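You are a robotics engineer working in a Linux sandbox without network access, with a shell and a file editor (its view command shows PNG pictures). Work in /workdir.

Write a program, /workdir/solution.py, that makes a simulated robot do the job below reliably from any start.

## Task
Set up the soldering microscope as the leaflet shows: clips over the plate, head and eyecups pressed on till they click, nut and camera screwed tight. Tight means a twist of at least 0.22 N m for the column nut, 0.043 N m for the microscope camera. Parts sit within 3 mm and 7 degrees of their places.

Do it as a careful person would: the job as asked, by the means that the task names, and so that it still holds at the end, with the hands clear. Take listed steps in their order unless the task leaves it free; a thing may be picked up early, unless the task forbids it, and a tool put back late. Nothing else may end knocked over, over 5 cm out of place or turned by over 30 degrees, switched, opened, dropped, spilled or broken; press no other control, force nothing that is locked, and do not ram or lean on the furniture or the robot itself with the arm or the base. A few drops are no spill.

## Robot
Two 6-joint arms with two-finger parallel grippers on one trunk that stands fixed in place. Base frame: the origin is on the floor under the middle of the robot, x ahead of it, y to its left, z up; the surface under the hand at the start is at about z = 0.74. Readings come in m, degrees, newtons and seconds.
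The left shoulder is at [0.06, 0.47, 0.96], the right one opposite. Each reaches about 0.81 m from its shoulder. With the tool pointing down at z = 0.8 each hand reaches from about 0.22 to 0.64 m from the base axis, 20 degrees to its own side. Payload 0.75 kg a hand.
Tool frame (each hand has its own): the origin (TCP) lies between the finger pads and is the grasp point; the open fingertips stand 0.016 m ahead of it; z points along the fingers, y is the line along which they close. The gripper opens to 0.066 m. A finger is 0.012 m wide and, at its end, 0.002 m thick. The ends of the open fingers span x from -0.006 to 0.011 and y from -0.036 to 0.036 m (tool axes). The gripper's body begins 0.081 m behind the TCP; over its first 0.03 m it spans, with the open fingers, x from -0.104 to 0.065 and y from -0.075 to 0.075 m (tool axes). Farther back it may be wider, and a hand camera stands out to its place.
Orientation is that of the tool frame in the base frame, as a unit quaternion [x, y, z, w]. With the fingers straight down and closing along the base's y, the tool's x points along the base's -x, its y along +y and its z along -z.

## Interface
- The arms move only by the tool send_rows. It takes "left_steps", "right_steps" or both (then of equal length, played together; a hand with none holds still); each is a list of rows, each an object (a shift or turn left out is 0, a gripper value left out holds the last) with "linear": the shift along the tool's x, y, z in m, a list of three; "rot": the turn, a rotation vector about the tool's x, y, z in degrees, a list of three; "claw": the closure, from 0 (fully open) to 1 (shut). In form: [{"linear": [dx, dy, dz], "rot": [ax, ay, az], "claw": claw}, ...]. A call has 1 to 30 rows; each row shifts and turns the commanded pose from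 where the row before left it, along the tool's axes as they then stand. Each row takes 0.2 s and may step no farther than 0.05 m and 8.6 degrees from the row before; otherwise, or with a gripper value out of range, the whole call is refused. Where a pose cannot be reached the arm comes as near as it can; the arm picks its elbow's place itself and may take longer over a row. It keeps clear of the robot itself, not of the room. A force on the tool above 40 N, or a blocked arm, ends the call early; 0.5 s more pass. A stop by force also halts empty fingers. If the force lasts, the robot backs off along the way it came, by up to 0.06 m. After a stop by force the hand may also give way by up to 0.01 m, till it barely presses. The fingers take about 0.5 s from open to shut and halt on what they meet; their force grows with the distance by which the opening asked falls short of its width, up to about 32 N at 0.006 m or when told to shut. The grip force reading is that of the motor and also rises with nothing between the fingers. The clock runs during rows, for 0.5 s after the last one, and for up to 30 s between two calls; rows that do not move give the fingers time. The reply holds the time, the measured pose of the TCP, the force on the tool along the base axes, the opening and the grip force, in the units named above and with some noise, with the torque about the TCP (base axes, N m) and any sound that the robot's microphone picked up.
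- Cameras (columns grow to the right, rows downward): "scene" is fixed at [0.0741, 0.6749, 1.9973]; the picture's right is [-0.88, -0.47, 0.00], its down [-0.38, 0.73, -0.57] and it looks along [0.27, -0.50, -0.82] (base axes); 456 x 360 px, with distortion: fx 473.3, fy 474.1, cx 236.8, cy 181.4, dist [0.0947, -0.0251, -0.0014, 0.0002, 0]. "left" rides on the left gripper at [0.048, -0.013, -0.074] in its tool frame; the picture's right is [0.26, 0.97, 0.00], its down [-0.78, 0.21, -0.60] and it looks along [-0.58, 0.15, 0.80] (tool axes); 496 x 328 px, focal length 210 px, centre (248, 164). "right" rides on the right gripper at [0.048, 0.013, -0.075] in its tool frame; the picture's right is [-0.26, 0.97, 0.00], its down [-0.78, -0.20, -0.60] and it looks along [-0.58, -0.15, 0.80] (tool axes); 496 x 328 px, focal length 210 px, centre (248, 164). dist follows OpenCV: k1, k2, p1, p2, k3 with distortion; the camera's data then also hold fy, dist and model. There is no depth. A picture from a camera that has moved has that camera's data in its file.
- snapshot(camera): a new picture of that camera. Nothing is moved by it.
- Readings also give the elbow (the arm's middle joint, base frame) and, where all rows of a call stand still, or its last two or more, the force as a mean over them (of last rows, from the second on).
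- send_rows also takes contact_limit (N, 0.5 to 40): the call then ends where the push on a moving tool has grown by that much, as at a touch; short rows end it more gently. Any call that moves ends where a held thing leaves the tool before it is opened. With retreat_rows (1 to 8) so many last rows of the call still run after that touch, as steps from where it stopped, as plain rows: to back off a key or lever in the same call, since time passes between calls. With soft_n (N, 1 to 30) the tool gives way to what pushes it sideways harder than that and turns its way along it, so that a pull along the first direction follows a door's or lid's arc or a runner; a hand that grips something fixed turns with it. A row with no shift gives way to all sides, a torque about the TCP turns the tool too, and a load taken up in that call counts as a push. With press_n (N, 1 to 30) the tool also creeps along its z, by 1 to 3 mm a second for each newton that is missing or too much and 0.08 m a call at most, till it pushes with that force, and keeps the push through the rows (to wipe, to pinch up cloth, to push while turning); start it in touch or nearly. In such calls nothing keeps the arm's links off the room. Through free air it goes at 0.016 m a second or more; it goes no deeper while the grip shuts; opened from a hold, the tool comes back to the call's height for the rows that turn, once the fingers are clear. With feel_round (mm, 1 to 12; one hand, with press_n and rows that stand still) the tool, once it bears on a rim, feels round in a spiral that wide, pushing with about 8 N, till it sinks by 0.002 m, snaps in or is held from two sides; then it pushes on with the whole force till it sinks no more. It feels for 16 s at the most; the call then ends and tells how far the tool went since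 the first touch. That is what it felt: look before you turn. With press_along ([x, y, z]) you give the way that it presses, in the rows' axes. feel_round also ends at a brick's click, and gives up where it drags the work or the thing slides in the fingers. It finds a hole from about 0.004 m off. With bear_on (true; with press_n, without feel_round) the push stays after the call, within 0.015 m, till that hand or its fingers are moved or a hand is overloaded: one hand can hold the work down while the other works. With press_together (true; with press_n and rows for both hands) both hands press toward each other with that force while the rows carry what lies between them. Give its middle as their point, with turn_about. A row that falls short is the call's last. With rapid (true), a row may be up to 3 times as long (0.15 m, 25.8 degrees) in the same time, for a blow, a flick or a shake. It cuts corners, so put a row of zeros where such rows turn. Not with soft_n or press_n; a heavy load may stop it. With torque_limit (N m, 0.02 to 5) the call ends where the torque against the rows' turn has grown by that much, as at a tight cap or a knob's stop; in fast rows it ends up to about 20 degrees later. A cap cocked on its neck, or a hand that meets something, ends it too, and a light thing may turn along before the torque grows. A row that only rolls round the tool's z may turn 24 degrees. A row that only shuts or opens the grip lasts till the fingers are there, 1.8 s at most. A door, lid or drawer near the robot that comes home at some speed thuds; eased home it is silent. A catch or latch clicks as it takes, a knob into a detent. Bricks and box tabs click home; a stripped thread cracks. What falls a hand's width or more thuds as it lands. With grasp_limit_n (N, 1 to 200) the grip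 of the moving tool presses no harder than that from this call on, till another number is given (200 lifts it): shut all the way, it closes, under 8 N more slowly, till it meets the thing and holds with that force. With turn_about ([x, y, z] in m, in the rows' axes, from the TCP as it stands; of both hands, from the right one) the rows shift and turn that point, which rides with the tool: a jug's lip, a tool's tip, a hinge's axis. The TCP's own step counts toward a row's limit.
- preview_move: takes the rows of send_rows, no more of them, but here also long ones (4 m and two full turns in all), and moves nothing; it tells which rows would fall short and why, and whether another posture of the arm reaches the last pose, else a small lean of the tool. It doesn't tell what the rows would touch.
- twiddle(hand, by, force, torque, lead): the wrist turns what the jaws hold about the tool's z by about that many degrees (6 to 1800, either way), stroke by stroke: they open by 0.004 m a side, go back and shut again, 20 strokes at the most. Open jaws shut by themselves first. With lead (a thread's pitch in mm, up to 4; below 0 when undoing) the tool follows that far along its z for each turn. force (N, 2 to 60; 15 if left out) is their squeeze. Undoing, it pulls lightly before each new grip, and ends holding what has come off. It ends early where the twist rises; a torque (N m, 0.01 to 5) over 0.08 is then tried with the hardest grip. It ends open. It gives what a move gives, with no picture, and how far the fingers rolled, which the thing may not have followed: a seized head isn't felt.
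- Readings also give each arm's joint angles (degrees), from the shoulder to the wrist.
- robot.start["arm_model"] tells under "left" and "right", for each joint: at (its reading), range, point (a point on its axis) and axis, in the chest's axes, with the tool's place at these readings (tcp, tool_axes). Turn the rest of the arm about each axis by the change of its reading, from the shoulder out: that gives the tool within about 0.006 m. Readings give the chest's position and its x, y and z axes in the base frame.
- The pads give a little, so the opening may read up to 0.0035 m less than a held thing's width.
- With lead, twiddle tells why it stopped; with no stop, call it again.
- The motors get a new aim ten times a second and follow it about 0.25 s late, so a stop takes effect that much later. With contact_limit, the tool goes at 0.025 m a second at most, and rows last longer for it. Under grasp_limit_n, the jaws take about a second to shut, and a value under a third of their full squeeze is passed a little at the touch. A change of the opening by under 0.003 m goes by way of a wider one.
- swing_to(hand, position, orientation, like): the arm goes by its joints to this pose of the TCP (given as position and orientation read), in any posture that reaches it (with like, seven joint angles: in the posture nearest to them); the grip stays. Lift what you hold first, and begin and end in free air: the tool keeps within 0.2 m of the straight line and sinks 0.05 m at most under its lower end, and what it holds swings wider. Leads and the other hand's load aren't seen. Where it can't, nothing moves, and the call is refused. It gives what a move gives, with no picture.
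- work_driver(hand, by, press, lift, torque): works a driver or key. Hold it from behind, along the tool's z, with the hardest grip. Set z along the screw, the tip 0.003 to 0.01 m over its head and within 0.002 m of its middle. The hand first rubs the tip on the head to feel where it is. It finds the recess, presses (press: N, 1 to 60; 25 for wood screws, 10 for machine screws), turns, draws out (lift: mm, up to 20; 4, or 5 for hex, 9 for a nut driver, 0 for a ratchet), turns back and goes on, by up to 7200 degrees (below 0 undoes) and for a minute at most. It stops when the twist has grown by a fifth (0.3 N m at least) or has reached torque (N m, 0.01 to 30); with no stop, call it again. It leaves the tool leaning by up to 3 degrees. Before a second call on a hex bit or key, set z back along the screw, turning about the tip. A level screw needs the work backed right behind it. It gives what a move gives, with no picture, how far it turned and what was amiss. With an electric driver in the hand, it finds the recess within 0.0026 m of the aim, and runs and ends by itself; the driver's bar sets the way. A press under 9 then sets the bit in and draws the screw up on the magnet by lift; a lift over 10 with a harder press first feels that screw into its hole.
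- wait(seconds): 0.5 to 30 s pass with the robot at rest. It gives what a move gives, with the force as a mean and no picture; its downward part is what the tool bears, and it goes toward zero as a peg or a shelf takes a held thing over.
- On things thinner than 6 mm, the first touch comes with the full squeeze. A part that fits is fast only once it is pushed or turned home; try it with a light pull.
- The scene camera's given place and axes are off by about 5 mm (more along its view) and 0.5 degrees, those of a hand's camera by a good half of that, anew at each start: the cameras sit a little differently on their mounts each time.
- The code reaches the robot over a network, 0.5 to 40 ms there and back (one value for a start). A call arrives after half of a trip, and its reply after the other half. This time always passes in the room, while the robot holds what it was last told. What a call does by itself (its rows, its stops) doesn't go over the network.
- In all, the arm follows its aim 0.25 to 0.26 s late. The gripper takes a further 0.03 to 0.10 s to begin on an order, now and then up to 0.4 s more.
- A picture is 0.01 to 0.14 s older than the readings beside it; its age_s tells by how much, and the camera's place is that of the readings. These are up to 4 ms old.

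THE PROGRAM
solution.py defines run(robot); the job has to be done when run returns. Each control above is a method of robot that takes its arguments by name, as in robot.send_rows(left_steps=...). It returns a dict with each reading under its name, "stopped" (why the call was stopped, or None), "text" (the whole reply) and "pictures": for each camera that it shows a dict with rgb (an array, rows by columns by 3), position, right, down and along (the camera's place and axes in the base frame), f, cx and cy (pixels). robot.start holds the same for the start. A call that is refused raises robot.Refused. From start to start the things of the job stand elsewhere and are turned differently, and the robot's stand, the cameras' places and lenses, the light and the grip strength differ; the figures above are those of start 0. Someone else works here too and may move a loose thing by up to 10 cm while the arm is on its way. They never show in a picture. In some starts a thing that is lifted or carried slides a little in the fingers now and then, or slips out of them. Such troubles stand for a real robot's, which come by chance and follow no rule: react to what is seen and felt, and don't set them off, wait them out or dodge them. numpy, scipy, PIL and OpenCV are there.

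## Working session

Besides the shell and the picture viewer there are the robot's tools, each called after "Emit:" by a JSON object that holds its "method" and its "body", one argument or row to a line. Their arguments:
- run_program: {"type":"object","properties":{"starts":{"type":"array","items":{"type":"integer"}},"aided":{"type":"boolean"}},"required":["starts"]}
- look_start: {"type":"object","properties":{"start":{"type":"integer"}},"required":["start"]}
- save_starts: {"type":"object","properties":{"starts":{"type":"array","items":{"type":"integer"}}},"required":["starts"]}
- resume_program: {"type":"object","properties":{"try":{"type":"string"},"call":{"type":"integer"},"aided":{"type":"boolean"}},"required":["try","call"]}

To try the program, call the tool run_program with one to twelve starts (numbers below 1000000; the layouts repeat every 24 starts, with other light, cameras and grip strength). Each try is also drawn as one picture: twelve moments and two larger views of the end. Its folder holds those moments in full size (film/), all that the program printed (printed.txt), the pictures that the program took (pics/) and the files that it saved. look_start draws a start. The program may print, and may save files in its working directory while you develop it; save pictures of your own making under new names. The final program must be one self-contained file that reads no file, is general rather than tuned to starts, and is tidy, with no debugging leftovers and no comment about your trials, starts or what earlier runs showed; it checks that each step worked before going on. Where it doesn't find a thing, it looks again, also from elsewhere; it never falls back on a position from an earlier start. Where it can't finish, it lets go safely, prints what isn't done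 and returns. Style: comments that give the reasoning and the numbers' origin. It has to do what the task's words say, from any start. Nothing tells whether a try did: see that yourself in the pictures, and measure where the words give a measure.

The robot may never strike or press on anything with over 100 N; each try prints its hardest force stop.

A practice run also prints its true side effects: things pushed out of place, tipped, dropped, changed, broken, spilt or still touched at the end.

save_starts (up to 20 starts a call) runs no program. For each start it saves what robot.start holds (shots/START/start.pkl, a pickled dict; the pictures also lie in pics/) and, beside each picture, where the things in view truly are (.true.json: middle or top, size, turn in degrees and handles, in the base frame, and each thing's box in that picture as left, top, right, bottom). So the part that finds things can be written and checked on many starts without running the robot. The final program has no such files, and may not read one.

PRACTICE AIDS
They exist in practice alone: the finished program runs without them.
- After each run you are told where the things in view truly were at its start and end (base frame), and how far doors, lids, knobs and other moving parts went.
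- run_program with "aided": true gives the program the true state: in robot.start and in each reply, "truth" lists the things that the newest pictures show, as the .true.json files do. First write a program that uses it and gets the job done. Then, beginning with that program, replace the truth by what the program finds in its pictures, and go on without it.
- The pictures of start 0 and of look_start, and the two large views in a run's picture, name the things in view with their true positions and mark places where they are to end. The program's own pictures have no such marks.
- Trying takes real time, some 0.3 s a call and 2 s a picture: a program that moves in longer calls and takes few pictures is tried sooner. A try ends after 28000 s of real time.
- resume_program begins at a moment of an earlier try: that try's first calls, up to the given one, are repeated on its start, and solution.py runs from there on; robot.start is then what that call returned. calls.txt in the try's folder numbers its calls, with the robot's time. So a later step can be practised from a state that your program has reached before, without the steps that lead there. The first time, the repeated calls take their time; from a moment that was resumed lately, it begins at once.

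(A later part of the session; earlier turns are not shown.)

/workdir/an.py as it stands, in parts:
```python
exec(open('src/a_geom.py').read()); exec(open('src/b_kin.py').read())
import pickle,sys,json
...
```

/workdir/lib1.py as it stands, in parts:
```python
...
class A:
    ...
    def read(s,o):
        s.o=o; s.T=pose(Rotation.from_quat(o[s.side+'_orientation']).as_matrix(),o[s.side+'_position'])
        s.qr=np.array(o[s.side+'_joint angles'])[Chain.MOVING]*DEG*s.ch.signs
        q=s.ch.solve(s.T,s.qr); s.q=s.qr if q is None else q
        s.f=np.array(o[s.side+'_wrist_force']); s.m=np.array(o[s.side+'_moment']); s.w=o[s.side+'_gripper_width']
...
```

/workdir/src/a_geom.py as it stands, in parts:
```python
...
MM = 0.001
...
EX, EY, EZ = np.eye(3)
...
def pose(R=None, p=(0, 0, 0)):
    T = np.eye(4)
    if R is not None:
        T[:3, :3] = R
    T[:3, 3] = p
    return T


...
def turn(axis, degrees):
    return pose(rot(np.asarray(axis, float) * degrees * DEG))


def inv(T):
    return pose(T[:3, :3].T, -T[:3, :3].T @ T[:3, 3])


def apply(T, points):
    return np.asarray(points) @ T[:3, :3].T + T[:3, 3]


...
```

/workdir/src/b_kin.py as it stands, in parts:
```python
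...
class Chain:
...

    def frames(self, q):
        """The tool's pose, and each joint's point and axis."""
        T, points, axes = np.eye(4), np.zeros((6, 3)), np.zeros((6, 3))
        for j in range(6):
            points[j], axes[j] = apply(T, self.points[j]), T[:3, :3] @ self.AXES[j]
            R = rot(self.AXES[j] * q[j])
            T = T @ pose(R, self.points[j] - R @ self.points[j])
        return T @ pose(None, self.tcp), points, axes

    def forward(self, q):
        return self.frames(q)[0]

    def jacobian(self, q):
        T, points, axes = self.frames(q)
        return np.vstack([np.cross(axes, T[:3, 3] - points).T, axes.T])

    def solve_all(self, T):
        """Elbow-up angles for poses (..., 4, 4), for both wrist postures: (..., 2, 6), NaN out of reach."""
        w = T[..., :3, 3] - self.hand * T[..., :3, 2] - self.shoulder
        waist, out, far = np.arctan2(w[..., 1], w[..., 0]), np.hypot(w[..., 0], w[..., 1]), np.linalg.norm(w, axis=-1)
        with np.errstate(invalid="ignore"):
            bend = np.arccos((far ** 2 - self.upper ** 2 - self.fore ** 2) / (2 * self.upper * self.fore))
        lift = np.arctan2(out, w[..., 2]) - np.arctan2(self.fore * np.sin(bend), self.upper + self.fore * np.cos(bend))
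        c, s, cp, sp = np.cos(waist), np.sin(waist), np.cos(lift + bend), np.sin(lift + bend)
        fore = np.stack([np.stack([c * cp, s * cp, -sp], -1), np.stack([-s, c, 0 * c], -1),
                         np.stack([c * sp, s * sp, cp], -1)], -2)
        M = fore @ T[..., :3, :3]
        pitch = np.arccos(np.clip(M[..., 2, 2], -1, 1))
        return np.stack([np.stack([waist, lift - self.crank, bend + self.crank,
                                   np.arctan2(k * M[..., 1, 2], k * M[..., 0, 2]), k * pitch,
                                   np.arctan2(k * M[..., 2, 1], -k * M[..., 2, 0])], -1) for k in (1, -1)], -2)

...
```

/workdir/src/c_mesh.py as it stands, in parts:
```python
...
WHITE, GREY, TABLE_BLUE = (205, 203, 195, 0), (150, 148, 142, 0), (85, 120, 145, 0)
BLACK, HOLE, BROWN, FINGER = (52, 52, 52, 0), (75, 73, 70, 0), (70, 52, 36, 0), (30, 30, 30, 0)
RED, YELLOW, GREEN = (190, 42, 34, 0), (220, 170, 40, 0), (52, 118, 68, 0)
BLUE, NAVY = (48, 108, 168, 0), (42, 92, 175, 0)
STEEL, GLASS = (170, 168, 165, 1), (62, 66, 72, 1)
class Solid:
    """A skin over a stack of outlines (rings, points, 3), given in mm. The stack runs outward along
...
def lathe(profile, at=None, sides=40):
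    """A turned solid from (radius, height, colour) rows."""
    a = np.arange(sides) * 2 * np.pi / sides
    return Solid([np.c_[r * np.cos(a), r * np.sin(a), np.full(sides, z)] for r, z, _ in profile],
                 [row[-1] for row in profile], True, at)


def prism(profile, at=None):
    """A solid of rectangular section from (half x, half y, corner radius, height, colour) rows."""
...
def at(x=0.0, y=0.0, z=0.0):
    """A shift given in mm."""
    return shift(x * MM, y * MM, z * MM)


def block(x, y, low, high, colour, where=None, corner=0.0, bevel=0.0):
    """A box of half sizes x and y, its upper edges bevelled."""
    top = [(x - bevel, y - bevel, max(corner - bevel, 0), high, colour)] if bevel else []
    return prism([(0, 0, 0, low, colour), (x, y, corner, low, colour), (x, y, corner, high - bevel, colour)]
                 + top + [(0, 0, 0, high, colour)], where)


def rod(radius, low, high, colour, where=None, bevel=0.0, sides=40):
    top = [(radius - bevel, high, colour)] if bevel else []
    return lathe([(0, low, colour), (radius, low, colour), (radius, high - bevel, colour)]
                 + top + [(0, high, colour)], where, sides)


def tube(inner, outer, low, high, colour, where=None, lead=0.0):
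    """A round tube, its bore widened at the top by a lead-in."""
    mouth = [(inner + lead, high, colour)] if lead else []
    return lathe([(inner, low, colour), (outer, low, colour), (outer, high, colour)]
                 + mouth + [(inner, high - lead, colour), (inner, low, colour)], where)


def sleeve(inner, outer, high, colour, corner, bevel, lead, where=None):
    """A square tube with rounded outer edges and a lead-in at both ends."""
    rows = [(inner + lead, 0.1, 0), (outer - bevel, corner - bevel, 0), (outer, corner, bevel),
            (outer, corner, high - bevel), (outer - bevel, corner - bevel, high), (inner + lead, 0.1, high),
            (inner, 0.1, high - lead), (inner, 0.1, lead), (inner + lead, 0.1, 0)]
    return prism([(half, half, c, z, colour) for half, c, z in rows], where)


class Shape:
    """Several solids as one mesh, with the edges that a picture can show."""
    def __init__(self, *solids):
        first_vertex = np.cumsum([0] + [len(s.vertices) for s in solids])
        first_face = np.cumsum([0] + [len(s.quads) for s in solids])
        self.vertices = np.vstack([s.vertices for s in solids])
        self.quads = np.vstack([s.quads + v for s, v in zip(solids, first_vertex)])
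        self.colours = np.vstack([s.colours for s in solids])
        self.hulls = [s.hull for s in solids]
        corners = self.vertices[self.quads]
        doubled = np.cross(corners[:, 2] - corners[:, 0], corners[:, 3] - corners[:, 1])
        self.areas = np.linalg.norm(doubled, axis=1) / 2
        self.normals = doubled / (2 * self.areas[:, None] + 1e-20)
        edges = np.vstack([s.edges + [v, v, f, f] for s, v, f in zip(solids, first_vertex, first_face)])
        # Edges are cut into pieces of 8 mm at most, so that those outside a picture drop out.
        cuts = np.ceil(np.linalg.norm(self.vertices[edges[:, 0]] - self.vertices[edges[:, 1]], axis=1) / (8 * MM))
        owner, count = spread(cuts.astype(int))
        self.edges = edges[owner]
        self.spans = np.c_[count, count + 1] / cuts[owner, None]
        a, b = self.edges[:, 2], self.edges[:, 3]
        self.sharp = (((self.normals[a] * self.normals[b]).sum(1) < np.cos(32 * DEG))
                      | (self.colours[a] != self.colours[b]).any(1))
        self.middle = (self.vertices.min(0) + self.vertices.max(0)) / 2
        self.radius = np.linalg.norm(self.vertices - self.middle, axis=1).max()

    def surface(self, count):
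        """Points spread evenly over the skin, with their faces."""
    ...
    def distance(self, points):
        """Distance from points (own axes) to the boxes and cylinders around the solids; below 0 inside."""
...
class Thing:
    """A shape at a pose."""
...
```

View /workdir/v/a.png

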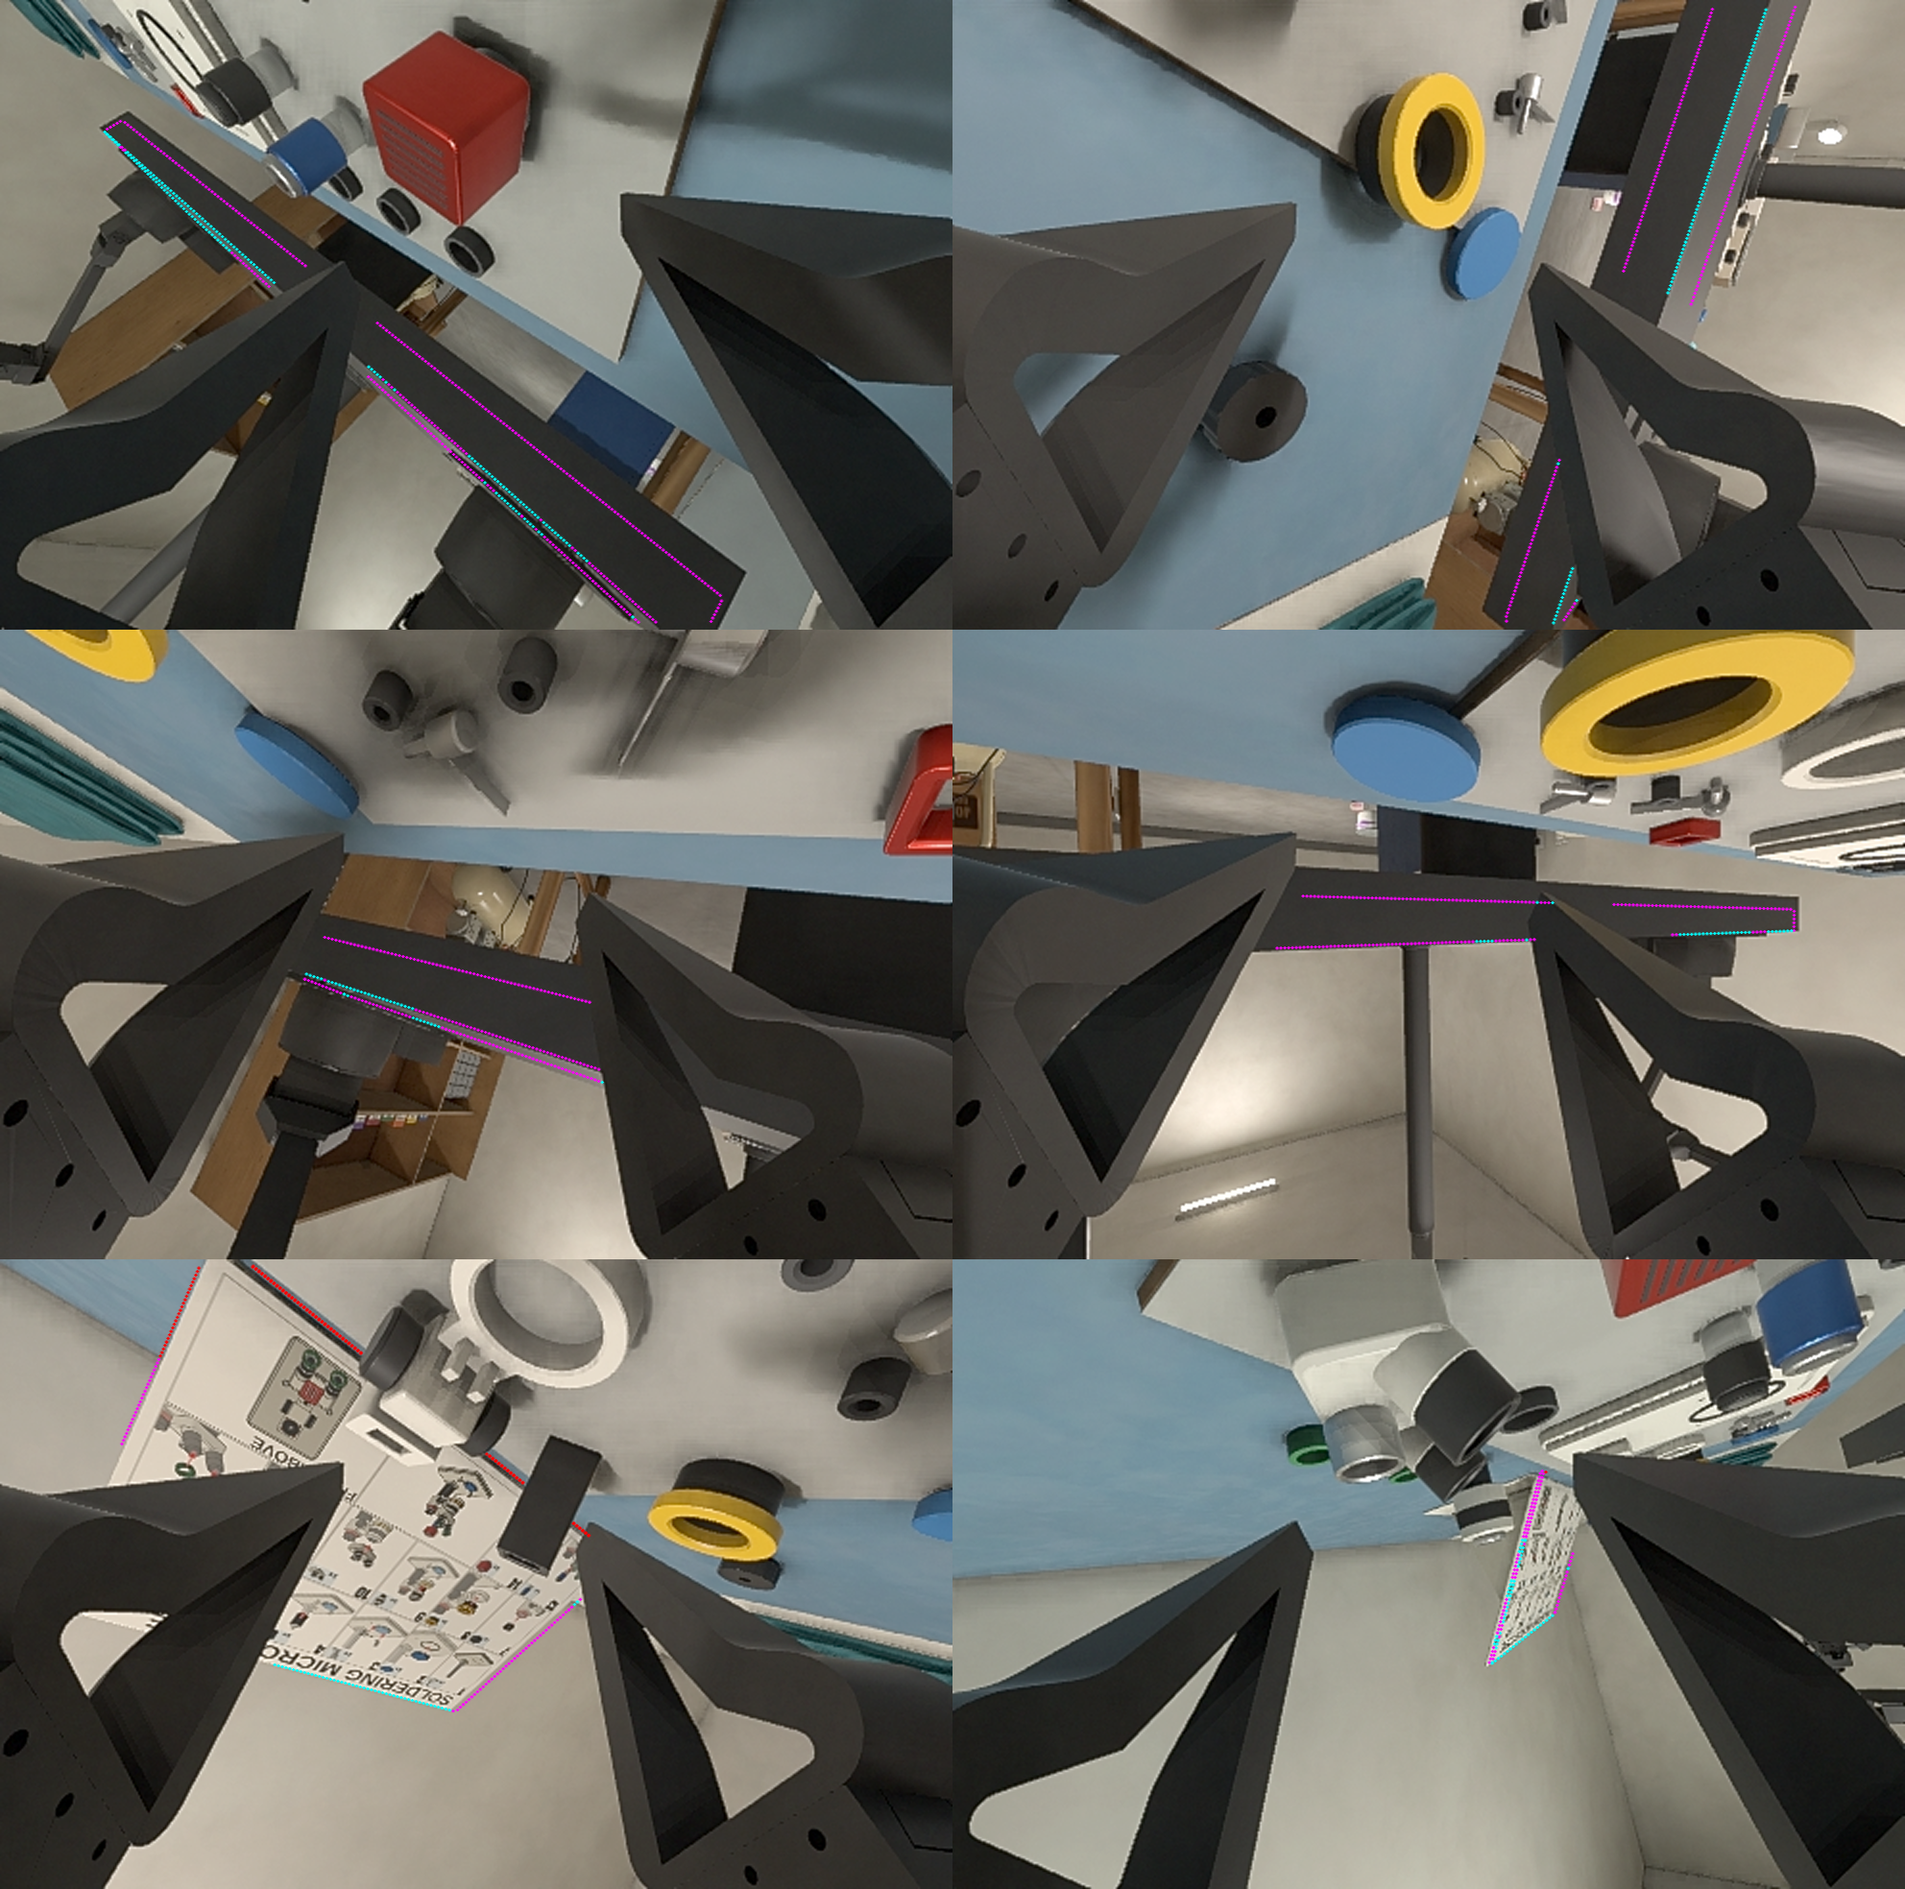

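```bash
cd /workdir; mkdir -p old; cp -r src old/src0; sed -i 's#src/#old/src0/#g' an.py ba0.py; python - <<'EOF'
s=open('src/a_geom.py').read()
s+='''

def poses(R, p):
    """Many poses from rotations (..., 3, 3) and places (..., 3)."""
    T = np.zeros(np.broadcast_shapes(np.shape(R)[:-2], np.shape(p)[:-1]) + (4, 4))
    T[..., :3, :3], T[..., :3, 3], T[..., 3, 3] = R, p, 1
    return T


def turns(axis, degrees):
    return poses(Rotation.from_rotvec(np.outer(degrees, axis), degrees=True).as_matrix(), np.zeros(3))


def carry(T, points):
    """Points (p, 3) under each of many poses (n, 4, 4): (n, p, 3)."""
    return points @ T[:, :3, :3].transpose(0, 2, 1) + T[:, None, :3, 3]


def grid(*lines):
    return np.array(list(itertools.product(*lines)), float)
'''
open('src/a_geom.py','w').write(s)
s=open('src/b_kin.py').read()
a=s.index('    def frames'); b=s.index('    def solve_all')
s=s[:a]+'''    def frames(self, q):
        """For angles (..., 6): the tool's pose, and each joint's point and axis."""
        R, p = np.eye(3), np.zeros(3)
        points, axes = np.zeros(q.shape + (3,)), np.zeros(q.shape + (3,))
        for j, axis in enumerate(self.AXES):
            points[..., j, :], axes[..., j, :] = R @ self.points[j] + p, R @ axis
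            K, angle = np.cross(np.eye(3), axis), q[..., j, None, None]
            R = R @ (np.eye(3) + np.sin(angle) * K + (1 - np.cos(angle)) * (K @ K))
            p = points[..., j, :] - R @ self.points[j]
        return poses(R, R @ self.tcp + p), points, axes

    def forward(self, q):
        return self.frames(q)[0]

    def jacobian(self, q, point=None):
        """Shift of a point that rides with the tool (else the TCP), and the tool's turn, per radian of each joint."""
        T, points, axes = self.frames(q)
        point = T[..., :3, 3] if point is None else point
        return np.concatenate([np.cross(axes, point[..., None, :] - points), axes], -1).swapaxes(-1, -2)

    def weight(self, q):
        """Gravity's torque on each joint, for link masses (kg) typical of an arm of this size."""
        T, points, axes = self.frames(q)
        shoulder, elbow, wrist = (points[..., j, :] for j in (1, 2, 4))
        links = [(0.8, (shoulder + elbow) / 2, 1), (0.75, elbow + 0.6 * (wrist - elbow), 3),
                 (0.8, (T @ [-0.02, 0, -0.125, 1])[..., :3], 5)]
        return sum((np.cross(centre[..., None, :] - points, -9.81 * mass * EZ) * axes).sum(-1) * (np.arange(6) <= last)
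                   for mass, centre, last in links)

'''+s[b:]
open('src/b_kin.py','w').write(s)
EOF
cat > src/d_shapes.py <<'EOF'


# The kit, in mm, as measured in close pictures. Each part stands as it will when mounted, x away
# from the robot, its origin on its axis at its lowest point; the stand and the board share theirs.
TABLE = Shape(block(500, 900, -40, -8, TABLE_BLUE))
BOARD = Shape(prism([(0, 0, 0, -8, BROWN), (145, 380, 0, -8, BROWN), (145, 380, 0, 0, GREY), (0, 0, 0, 0, GREY)]))
HOLDERS = Shape(*[tube(12, 15.5, 0, 11.2, BLACK, at(-105, y)) for y in (-150, -215, -280)],
                tube(18.1, 21.4, 0, 13.2, BLACK, at(90, -160)),
                *[tube(2.8, 6.4, 0, 11.5, BLACK, at(-70, y)) for y in (255, 305)])
STAND = Shape(block(110, 80, 0, 12.7, WHITE, corner=12, bevel=2), block(104.1, 74.1, 10, 19.8, WHITE),
              tube(30.4, 34, 18, 22.2, BLACK, at(-40)),
              *[rod(2.7, 18, 19.85, HOLE, at(-15, y), sides=16) for y in (50, -50)],
              block(20.8, 20.8, 18, 33.3, WHITE, at(65), corner=3, bevel=0.8),
              block(10.9, 10.9, 30, 170, STEEL, at(65), corner=1, bevel=1.5),
              rod(3.8, 165, 184.5, STEEL, at(65), sides=20))
LEAFLET = Shape(block(1, 210, 0, 297, WHITE, turn(EY, 30)))
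PLATE = Shape(rod(30, 0, 10, BLUE, bevel=0.6))
CLIP = Shape(lathe([(0, 0, STEEL), (1.5, 0, STEEL), (2.4, 1.2, STEEL), (2.4, 22, STEEL), (0, 22, STEEL)], sides=20),
             rod(6.5, 18.8, 32, STEEL, bevel=1, sides=24), block(21, 3.4, 19.4, 20.2, STEEL, at(21)))
SPACER = Shape(sleeve(11.5, 17, 75, BLACK, 3, 0.5, 1.5))
ARM = Shape(sleeve(11.3, 22.3, 50, WHITE, 3, 0.8, 1.2), block(17.1, 18.9, 0, 43.3, WHITE, at(-38.3), 3, 1.5),
            *[rod(16.4, 19.4, 34.7, BLACK, at(-38, 0, 23.7) @ turn(EX, a), bevel=1) for a in (90, -90)],
            block(12, 16, 0, 13.35, WHITE, at(-66)), tube(24.2, 33.1, 0, 13.4, WHITE, at(-105), 1.5),
            *[block(4.2, 2.5, 10, 29.3, WHITE, at(-67.6, y)) for y in (7.3, -7.3)])
COLLAR = Shape(sleeve(11.6, 17.1, 12.2, RED, 3.6, 0.8, 1.5))
NUT = Shape(tube(4.2, 18.7, 0, 16.7, BLACK))
LIGHT = Shape(tube(17.9, 23.6, 0, 20, BLACK), tube(17.9, 29.4, 20, 28.8, YELLOW, lead=1.5))
ZOOM = Shape(rod(17, 0, 35, BLACK), rod(28.2, 34.2, 80.4, WHITE, bevel=1), rod(28.5, 51.6, 69.6, BLACK),
             lathe([(0, 78, STEEL), (17.4, 78, STEEL), (17.4, 88.6, STEEL), (16.4, 89.6, STEEL), (12.9, 89.6, GLASS),
                    (0, 89.6, GLASS)]),
             block(8, 3.7, 34.5, 43.2, BLACK, at(32.6)))
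EYE_TUBES = [at(-31.8, y, 65.1) @ turn(EY, -30) for y in (31, -31)]          # their mouths
HEAD = Shape(tube(17.8, 26.6, 0, 12, BLACK), block(25.9, 47, 11, 36.4, WHITE, corner=8.3, bevel=1.5),
             tube(12, 14.8, 33, 58.4, STEEL, at(11), 1.4),
             *[solid for T in EYE_TUBES
               for solid in (tube(12, 14.8, -20.8, 0, BLACK, T, 1.2), rod(14.8, -42, -20.8, WHITE, T))])
SHANK = lathe([(0, 0, STEEL), (10.6, 0, STEEL), (11.6, 1, STEEL), (11.6, 22, STEEL), (0, 22, STEEL)])
EYEPIECE = Shape(SHANK, rod(14.9, 21, 42.9, BLACK, bevel=0.7), rod(12.2, 40, 50, BLACK, bevel=1))
CUP = Shape(lathe([(12.6, 0, GREEN), (15.8, 0, GREEN), (17.8, 15, GREEN), (14.1, 15.7, GREEN), (12.6, 15.7, GREEN),
                   (12.6, 0, GREEN)]))
ADAPTER = Shape(SHANK, rod(14.9, 21, 50.4, NAVY, bevel=0.7),
                lathe([(0, 48, STEEL), (12.1, 48, STEEL), (12.1, 55.6, STEEL), (11.4, 56.3, STEEL), (7.9, 56.3, GLASS),
                       (0, 56.3, GLASS)]))
CAMERA = Shape(tube(12.7, 15.9, 0, 9.7, STEEL), block(19.6, 19.6, 8.8, 41.8, RED, corner=2.9, bevel=0.8))

# The robot's own cross beam with the arms' feet and the camera's mast, in the chest's axes.
TRUNK = Shape(block(120, 610, -190, -125, BLACK, at(50)), rod(30, -125, 1000, BLACK, at(-30), sides=8),
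              *[rod(75, -125, 40, BLACK, at(60, y), sides=8) for y in (470, -470)])

# A finger's sections in tool axes, mm: z, least and greatest x, inner and outer y beyond half the opening.
FINGER_SECTIONS = np.array([(-76, -24, 24, 6, 27), (-50, -25, 31, 5.5, 27), (-36, -19.5, 21, 4.6, 23),
                            (16.2, -1.6, 8.5, 0, 1.6)])


def finger_corners(sections, opening, grown=0.0):
    """Both fingers' corners in mm: (finger, section, corner, 3)."""
    z, x0, x1, y0, y1 = (sections + np.array([0, -1, 1, -1, 1]) * grown).T
    one = np.stack([np.c_[x, y + opening / MM / 2, z] for x, y in ((x1, y1), (x0, y1), (x0, y0), (x1, y0))], 1)
    return np.array([one, one[:, ::-1] * [1, -1, 1]])


def finger_shape(opening):
    """What the fingers hide from the hand's camera, with a small allowance."""
    solids = []
    for rings in finger_corners(FINGER_SECTIONS, opening, 0.7):
        caps = rings[[0, -1]].mean(1, keepdims=True).repeat(4, 1) + [0, 0, 0.7]
        solids.append(Solid(np.concatenate([caps[:1], rings, caps[1:]]), [FINGER] * (len(rings) + 1)))
    return Shape(*solids)


def hand_balls(opening):
    """The gripper as balls (x, y, z, radius) in tool axes, in m."""
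    heights = [16.2, 13, 9, 4, -2, -9, -17, -26, -36, -44, -52, -64]
    sections = np.array([[np.interp(z, FINGER_SECTIONS[:, 0], column) for column in FINGER_SECTIONS.T] for z in heights])
    corners = finger_corners(sections, opening)
    fingers = np.concatenate([corners, (corners[:, :, [0, 2]] + corners[:, :, [1, 3]]) / 2], 2).reshape(-1, 3)
    bracket = apply(turn(EY, 25), grid((-14, 0, 14), (-17, 0, 17), (-6, 6))) + [-89, 0, -111]
    groups = [(fingers, 0), (grid((-17, 0, 17), np.linspace(-66, 66, 9), [-86]), 12),
              (grid([55], (-13, 13), [-80]), 13), (bracket, 10), (grid((-55, -35), [0], [-115]), 20),
              (grid([-8], [0], (-125, -150, -175, -200)), 34)]
    return np.vstack([np.c_[points, np.full(len(points), radius)] for points, radius in groups]) * MM
EOF
cat > src/f_scene.py <<'EOF'


# ---------------------------------------------------------------- what stands where

class Trouble(Exception):
    """A step went wrong; the text says how."""


class Scene:
    """Everything known on the table, and how near the arms come to it."""

    FAR = 30 * MM                               # distances beyond this are of no interest

    def __init__(self, chest):
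        self.trunk = Thing(TRUNK, pose(None, chest), "trunk")
        self.table, self.board, self.holders, self.stand = self.fixed = [
            Thing(shape, np.eye(4), name)
            for shape, name in ((TABLE, "table"), (BOARD, "board"), (HOLDERS, "holders"), (STAND, "stand"))]
        self.marks = self.fixed[1:]
        self.leaflet = None
        self.parts, self.arms = [], []

    def set_board(self, T):
        for thing in self.fixed:
            thing.T = T.copy()

    @property
    def things(self):
        return self.fixed + [self.trunk] + [t for t in [self.leaflet] + self.parts if t is not None]

    def clearance(self, points, radii, skip=()):
        """For sets of balls (sets, balls, 3): each set's least distance from all things but those skipped."""
        flat, radii = points.reshape(-1, 3), np.broadcast_to(radii, points.shape[:2]).ravel()
        gap, lowest = np.full(len(flat), self.FAR), flat[:, 2] - radii - self.FAR
        for thing in self.things:
            if thing in skip:
                continue
            low, high = thing.bounds()
            near = np.flatnonzero(lowest < high[2])
            reach = radii[near] + self.FAR
            for axis in (1, 0):
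                within = (flat[near, axis] > low[axis] - reach) & (flat[near, axis] < high[axis] + reach)
                near, reach = near[within], reach[within]
            if len(near):
                gap[near] = np.minimum(gap[near], thing.shape.distance(apply(inv(thing.T), flat[near])) - radii[near])
        return gap.reshape(points.shape[:2]).min(1)
EOF
python - <<'EOF'
s=open('/workdir/src/c_mesh.py').read()
s=s.replace('''        self.radius = np.linalg.norm(self.vertices - self.middle, axis=1).max()
''','''        self.radius = np.linalg.norm(self.vertices - self.middle, axis=1).max()
        self.half = self.vertices.max(0) - self.middle
''')
s+='''
    def bounds(self):
        half = np.abs(self.T[:3, :3]) @ self.shape.half
        return self.middle - half, self.middle + half
'''
open('/workdir/src/c_mesh.py','w').write(s)
EOF
```

```text
(no output)
```

```bash
cd /workdir; ls; wc -l src/*; cat src/a_geom.py src/b_kin.py
```

```text
an.py
ba0.py
ba1.py
ba2.py
ba_state0.pkl
ba_state1.pkl
ba_state2.pkl
ba_state3.pkl
cams.pkl
chk_kin.py
crops.py
dims.json
e1.py
e2.py
e3.py
e4.py
e5.py
e6.py
geo.py
lib0.py
lib1.py
old
pics
plot.py
rect.py
runs
shapes_t.py
shots
solution.py
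src
start0
t1.py
t10.py
t11.py
t12.py
t13.py
t2.py
t3.py
t4.py
t5.py
t6.py
t7.py
t8.py
t9.py
tr.py
v
view.py
views.py
  107 src/a_geom.py
   87 src/b_kin.py
  147 src/c_mesh.py
   81 src/d_shapes.py
  270 src/e_vision.py
   46 src/f_scene.py
  738 total
import itertools
import time

import cv2
import numpy as np
from scipy.spatial.transform import Rotation

MM = 0.001
DEG = np.pi / 180
EX, EY, EZ = np.eye(3)


# ---------------------------------------------------------------- rigid motions

def unit(v):
    v = np.asarray(v, float)
    return v / (np.linalg.norm(v, axis=-1, keepdims=True) + 1e-12)


def rot(vec):
    """Rotation matrix of a rotation vector in radians."""
    return cv2.Rodrigues(np.asarray(vec, float).reshape(3, 1))[0]


def rotvec(R):
    return Rotation.from_matrix(R).as_rotvec()


def pose(R=None, p=(0, 0, 0)):
    T = np.eye(4)
    if R is not None:
        T[:3, :3] = R
    T[:3, 3] = p
    return T


def shift(x=0.0, y=0.0, z=0.0):
    return pose(None, (x, y, z))


def turn(axis, degrees):
    return pose(rot(np.asarray(axis, float) * degrees * DEG))


def inv(T):
    return pose(T[:3, :3].T, -T[:3, :3].T @ T[:3, 3])


def apply(T, points):
    return np.asarray(points) @ T[:3, :3].T + T[:3, 3]


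def moved(T, by):
    """T carried along a vector of the outer frame."""
    return pose(T[:3, :3], T[:3, 3] + by)


def twist(T, step):
    """T shifted by step[:3] and turned about its own origin by step[3:], both in outer axes."""
    return pose(rot(step[3:]) @ T[:3, :3], T[:3, 3] + step[:3])


def difference(A, B):
    """The step for which twist(B, step) is A."""
    return np.r_[A[:3, 3] - B[:3, 3], rotvec(A[:3, :3] @ B[:3, :3].T)]


def angle_between(a, b):
    return np.degrees(np.arccos(np.clip(np.dot(unit(a), unit(b)), -1, 1)))


def wrap(degrees, period=360.0):
    return (degrees + period / 2) % period - period / 2


def align(a, b):
    """The least rotation that takes direction a to direction b."""
    a, b = unit(a), unit(b)
    axis = np.cross(a, b)
    if np.linalg.norm(axis) < 1e-9:
        axis = np.cross(a, EX if abs(a[0]) < 0.9 else EY)
    return rot(unit(axis) * np.arccos(np.clip(a @ b, -1, 1)))


def heading(v):
    return np.degrees(np.arctan2(v[1], v[0]))



def poses(R, p):
    """Many poses from rotations (..., 3, 3) and places (..., 3)."""
    T = np.zeros(np.broadcast_shapes(np.shape(R)[:-2], np.shape(p)[:-1]) + (4, 4))
    T[..., :3, :3], T[..., :3, 3], T[..., 3, 3] = R, p, 1
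    return T


def turns(axis, degrees):
    return poses(Rotation.from_rotvec(np.outer(degrees, axis), degrees=True).as_matrix(), np.zeros(3))


def carry(T, points):
    """Points (p, 3) under each of many poses (n, 4, 4): (n, p, 3)."""
    return points @ T[:, :3, :3].transpose(0, 2, 1) + T[:, None, :3, 3]


def grid(*lines):
    return np.array(list(itertools.product(*lines)), float)

# ---------------------------------------------------------------- the arms' geometry

class Chain:
    """One arm as six turning joints. Angles are radians about +z, +y, +y, +z, +y, +z of the
    arm stretched upward, in which posture the tool's axes are those of the base."""

    AXES = np.array([EZ, EY, EY, EZ, EY, EZ])
    MOVING = [0, 1, 3, 4, 5, 6]                 # the readings' third joint is a dummy

    def __init__(self, model, chest):
        points = np.array(model["point"], float)[self.MOVING]
        axes = unit(np.array(model["axis"], float)[self.MOVING])
        at = np.array(model["at"], float)[self.MOVING] * DEG
        undo, self.points, self.signs = np.eye(4), np.zeros((6, 3)), np.zeros(6)
        for j in range(6):
            self.points[j] = apply(undo, points[j]) + chest
            self.signs[j] = np.sign(undo[:3, :3] @ axes[j] @ self.AXES[j])
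            R = rot(-axes[j] * at[j])
            undo = undo @ pose(R, points[j] - R @ points[j])
        self.tcp = apply(undo, model["tcp"]) + chest
        self.shoulder = self.points[1].copy()
        self.points[:, 1] = self.tcp[1] = self.shoulder[1]
        self.points[3:, 0] = self.tcp[0] = self.points[2, 0]
        self.limits = np.sort(np.array(model["range"], float)[self.MOVING] * DEG * self.signs[:, None])
        upper = self.points[2] - self.shoulder
        self.upper, self.crank = np.linalg.norm(upper), np.arctan2(upper[0], upper[2])
        self.fore = self.points[4, 2] - self.points[2, 2]
        self.hand = self.tcp[2] - self.points[4, 2]

    def frames(self, q):
        """For angles (..., 6): the tool's pose, and each joint's point and axis."""
        R, p = np.eye(3), np.zeros(3)
        points, axes = np.zeros(q.shape + (3,)), np.zeros(q.shape + (3,))
        for j, axis in enumerate(self.AXES):
            points[..., j, :], axes[..., j, :] = R @ self.points[j] + p, R @ axis
            K, angle = np.cross(np.eye(3), axis), q[..., j, None, None]
            R = R @ (np.eye(3) + np.sin(angle) * K + (1 - np.cos(angle)) * (K @ K))
            p = points[..., j, :] - R @ self.points[j]
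        return poses(R, R @ self.tcp + p), points, axes

    def forward(self, q):
        return self.frames(q)[0]

    def jacobian(self, q, point=None):
        """Shift of a point that rides with the tool (else the TCP), and the tool's turn, per radian of each joint."""
        T, points, axes = self.frames(q)
        point = T[..., :3, 3] if point is None else point
        return np.concatenate([np.cross(axes, point[..., None, :] - points), axes], -1).swapaxes(-1, -2)

    def weight(self, q):
        """Gravity's torque on each joint, for link masses (kg) typical of an arm of this size."""
        T, points, axes = self.frames(q)
        shoulder, elbow, wrist = (points[..., j, :] for j in (1, 2, 4))
        links = [(0.8, (shoulder + elbow) / 2, 1), (0.75, elbow + 0.6 * (wrist - elbow), 3),
                 (0.8, (T @ [-0.02, 0, -0.125, 1])[..., :3], 5)]
        return sum((np.cross(centre[..., None, :] - points, -9.81 * mass * EZ) * axes).sum(-1) * (np.arange(6) <= last)
                   for mass, centre, last in links)

    def solve_all(self, T):
        """Elbow-up angles for poses (..., 4, 4), for both wrist postures: (..., 2, 6), NaN out of reach."""
        w = T[..., :3, 3] - self.hand * T[..., :3, 2] - self.shoulder
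        waist, out, far = np.arctan2(w[..., 1], w[..., 0]), np.hypot(w[..., 0], w[..., 1]), np.linalg.norm(w, axis=-1)
        with np.errstate(invalid="ignore"):
            bend = np.arccos((far ** 2 - self.upper ** 2 - self.fore ** 2) / (2 * self.upper * self.fore))
        lift = np.arctan2(out, w[..., 2]) - np.arctan2(self.fore * np.sin(bend), self.upper + self.fore * np.cos(bend))
        c, s, cp, sp = np.cos(waist), np.sin(waist), np.cos(lift + bend), np.sin(lift + bend)
        fore = np.stack([np.stack([c * cp, s * cp, -sp], -1), np.stack([-s, c, 0 * c], -1),
                         np.stack([c * sp, s * sp, cp], -1)], -2)
        M = fore @ T[..., :3, :3]
        pitch = np.arccos(np.clip(M[..., 2, 2], -1, 1))
        return np.stack([np.stack([waist, lift - self.crank, bend + self.crank,
                                   np.arctan2(k * M[..., 1, 2], k * M[..., 0, 2]), k * pitch,
                                   np.arctan2(k * M[..., 2, 1], -k * M[..., 2, 0])], -1) for k in (1, -1)], -2)

    def solve(self, T, near):
        """The angles for one pose that lie nearest to the given ones, or None."""
        both = self.solve_all(T)
        if np.isnan(both).any():
            return None
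        return both[np.abs(both - near).sum(1).argmin()]

    def room(self, q):
        """Degrees left to the nearest joint stop; a stretched elbow counts as one."""
        gap = np.minimum(q - self.limits[:, 0], self.limits[:, 1] - q).min(-1)
        return np.nan_to_num(np.degrees(np.minimum(gap, q[..., 2] - self.crank - 8 * DEG)), nan=-99)
```

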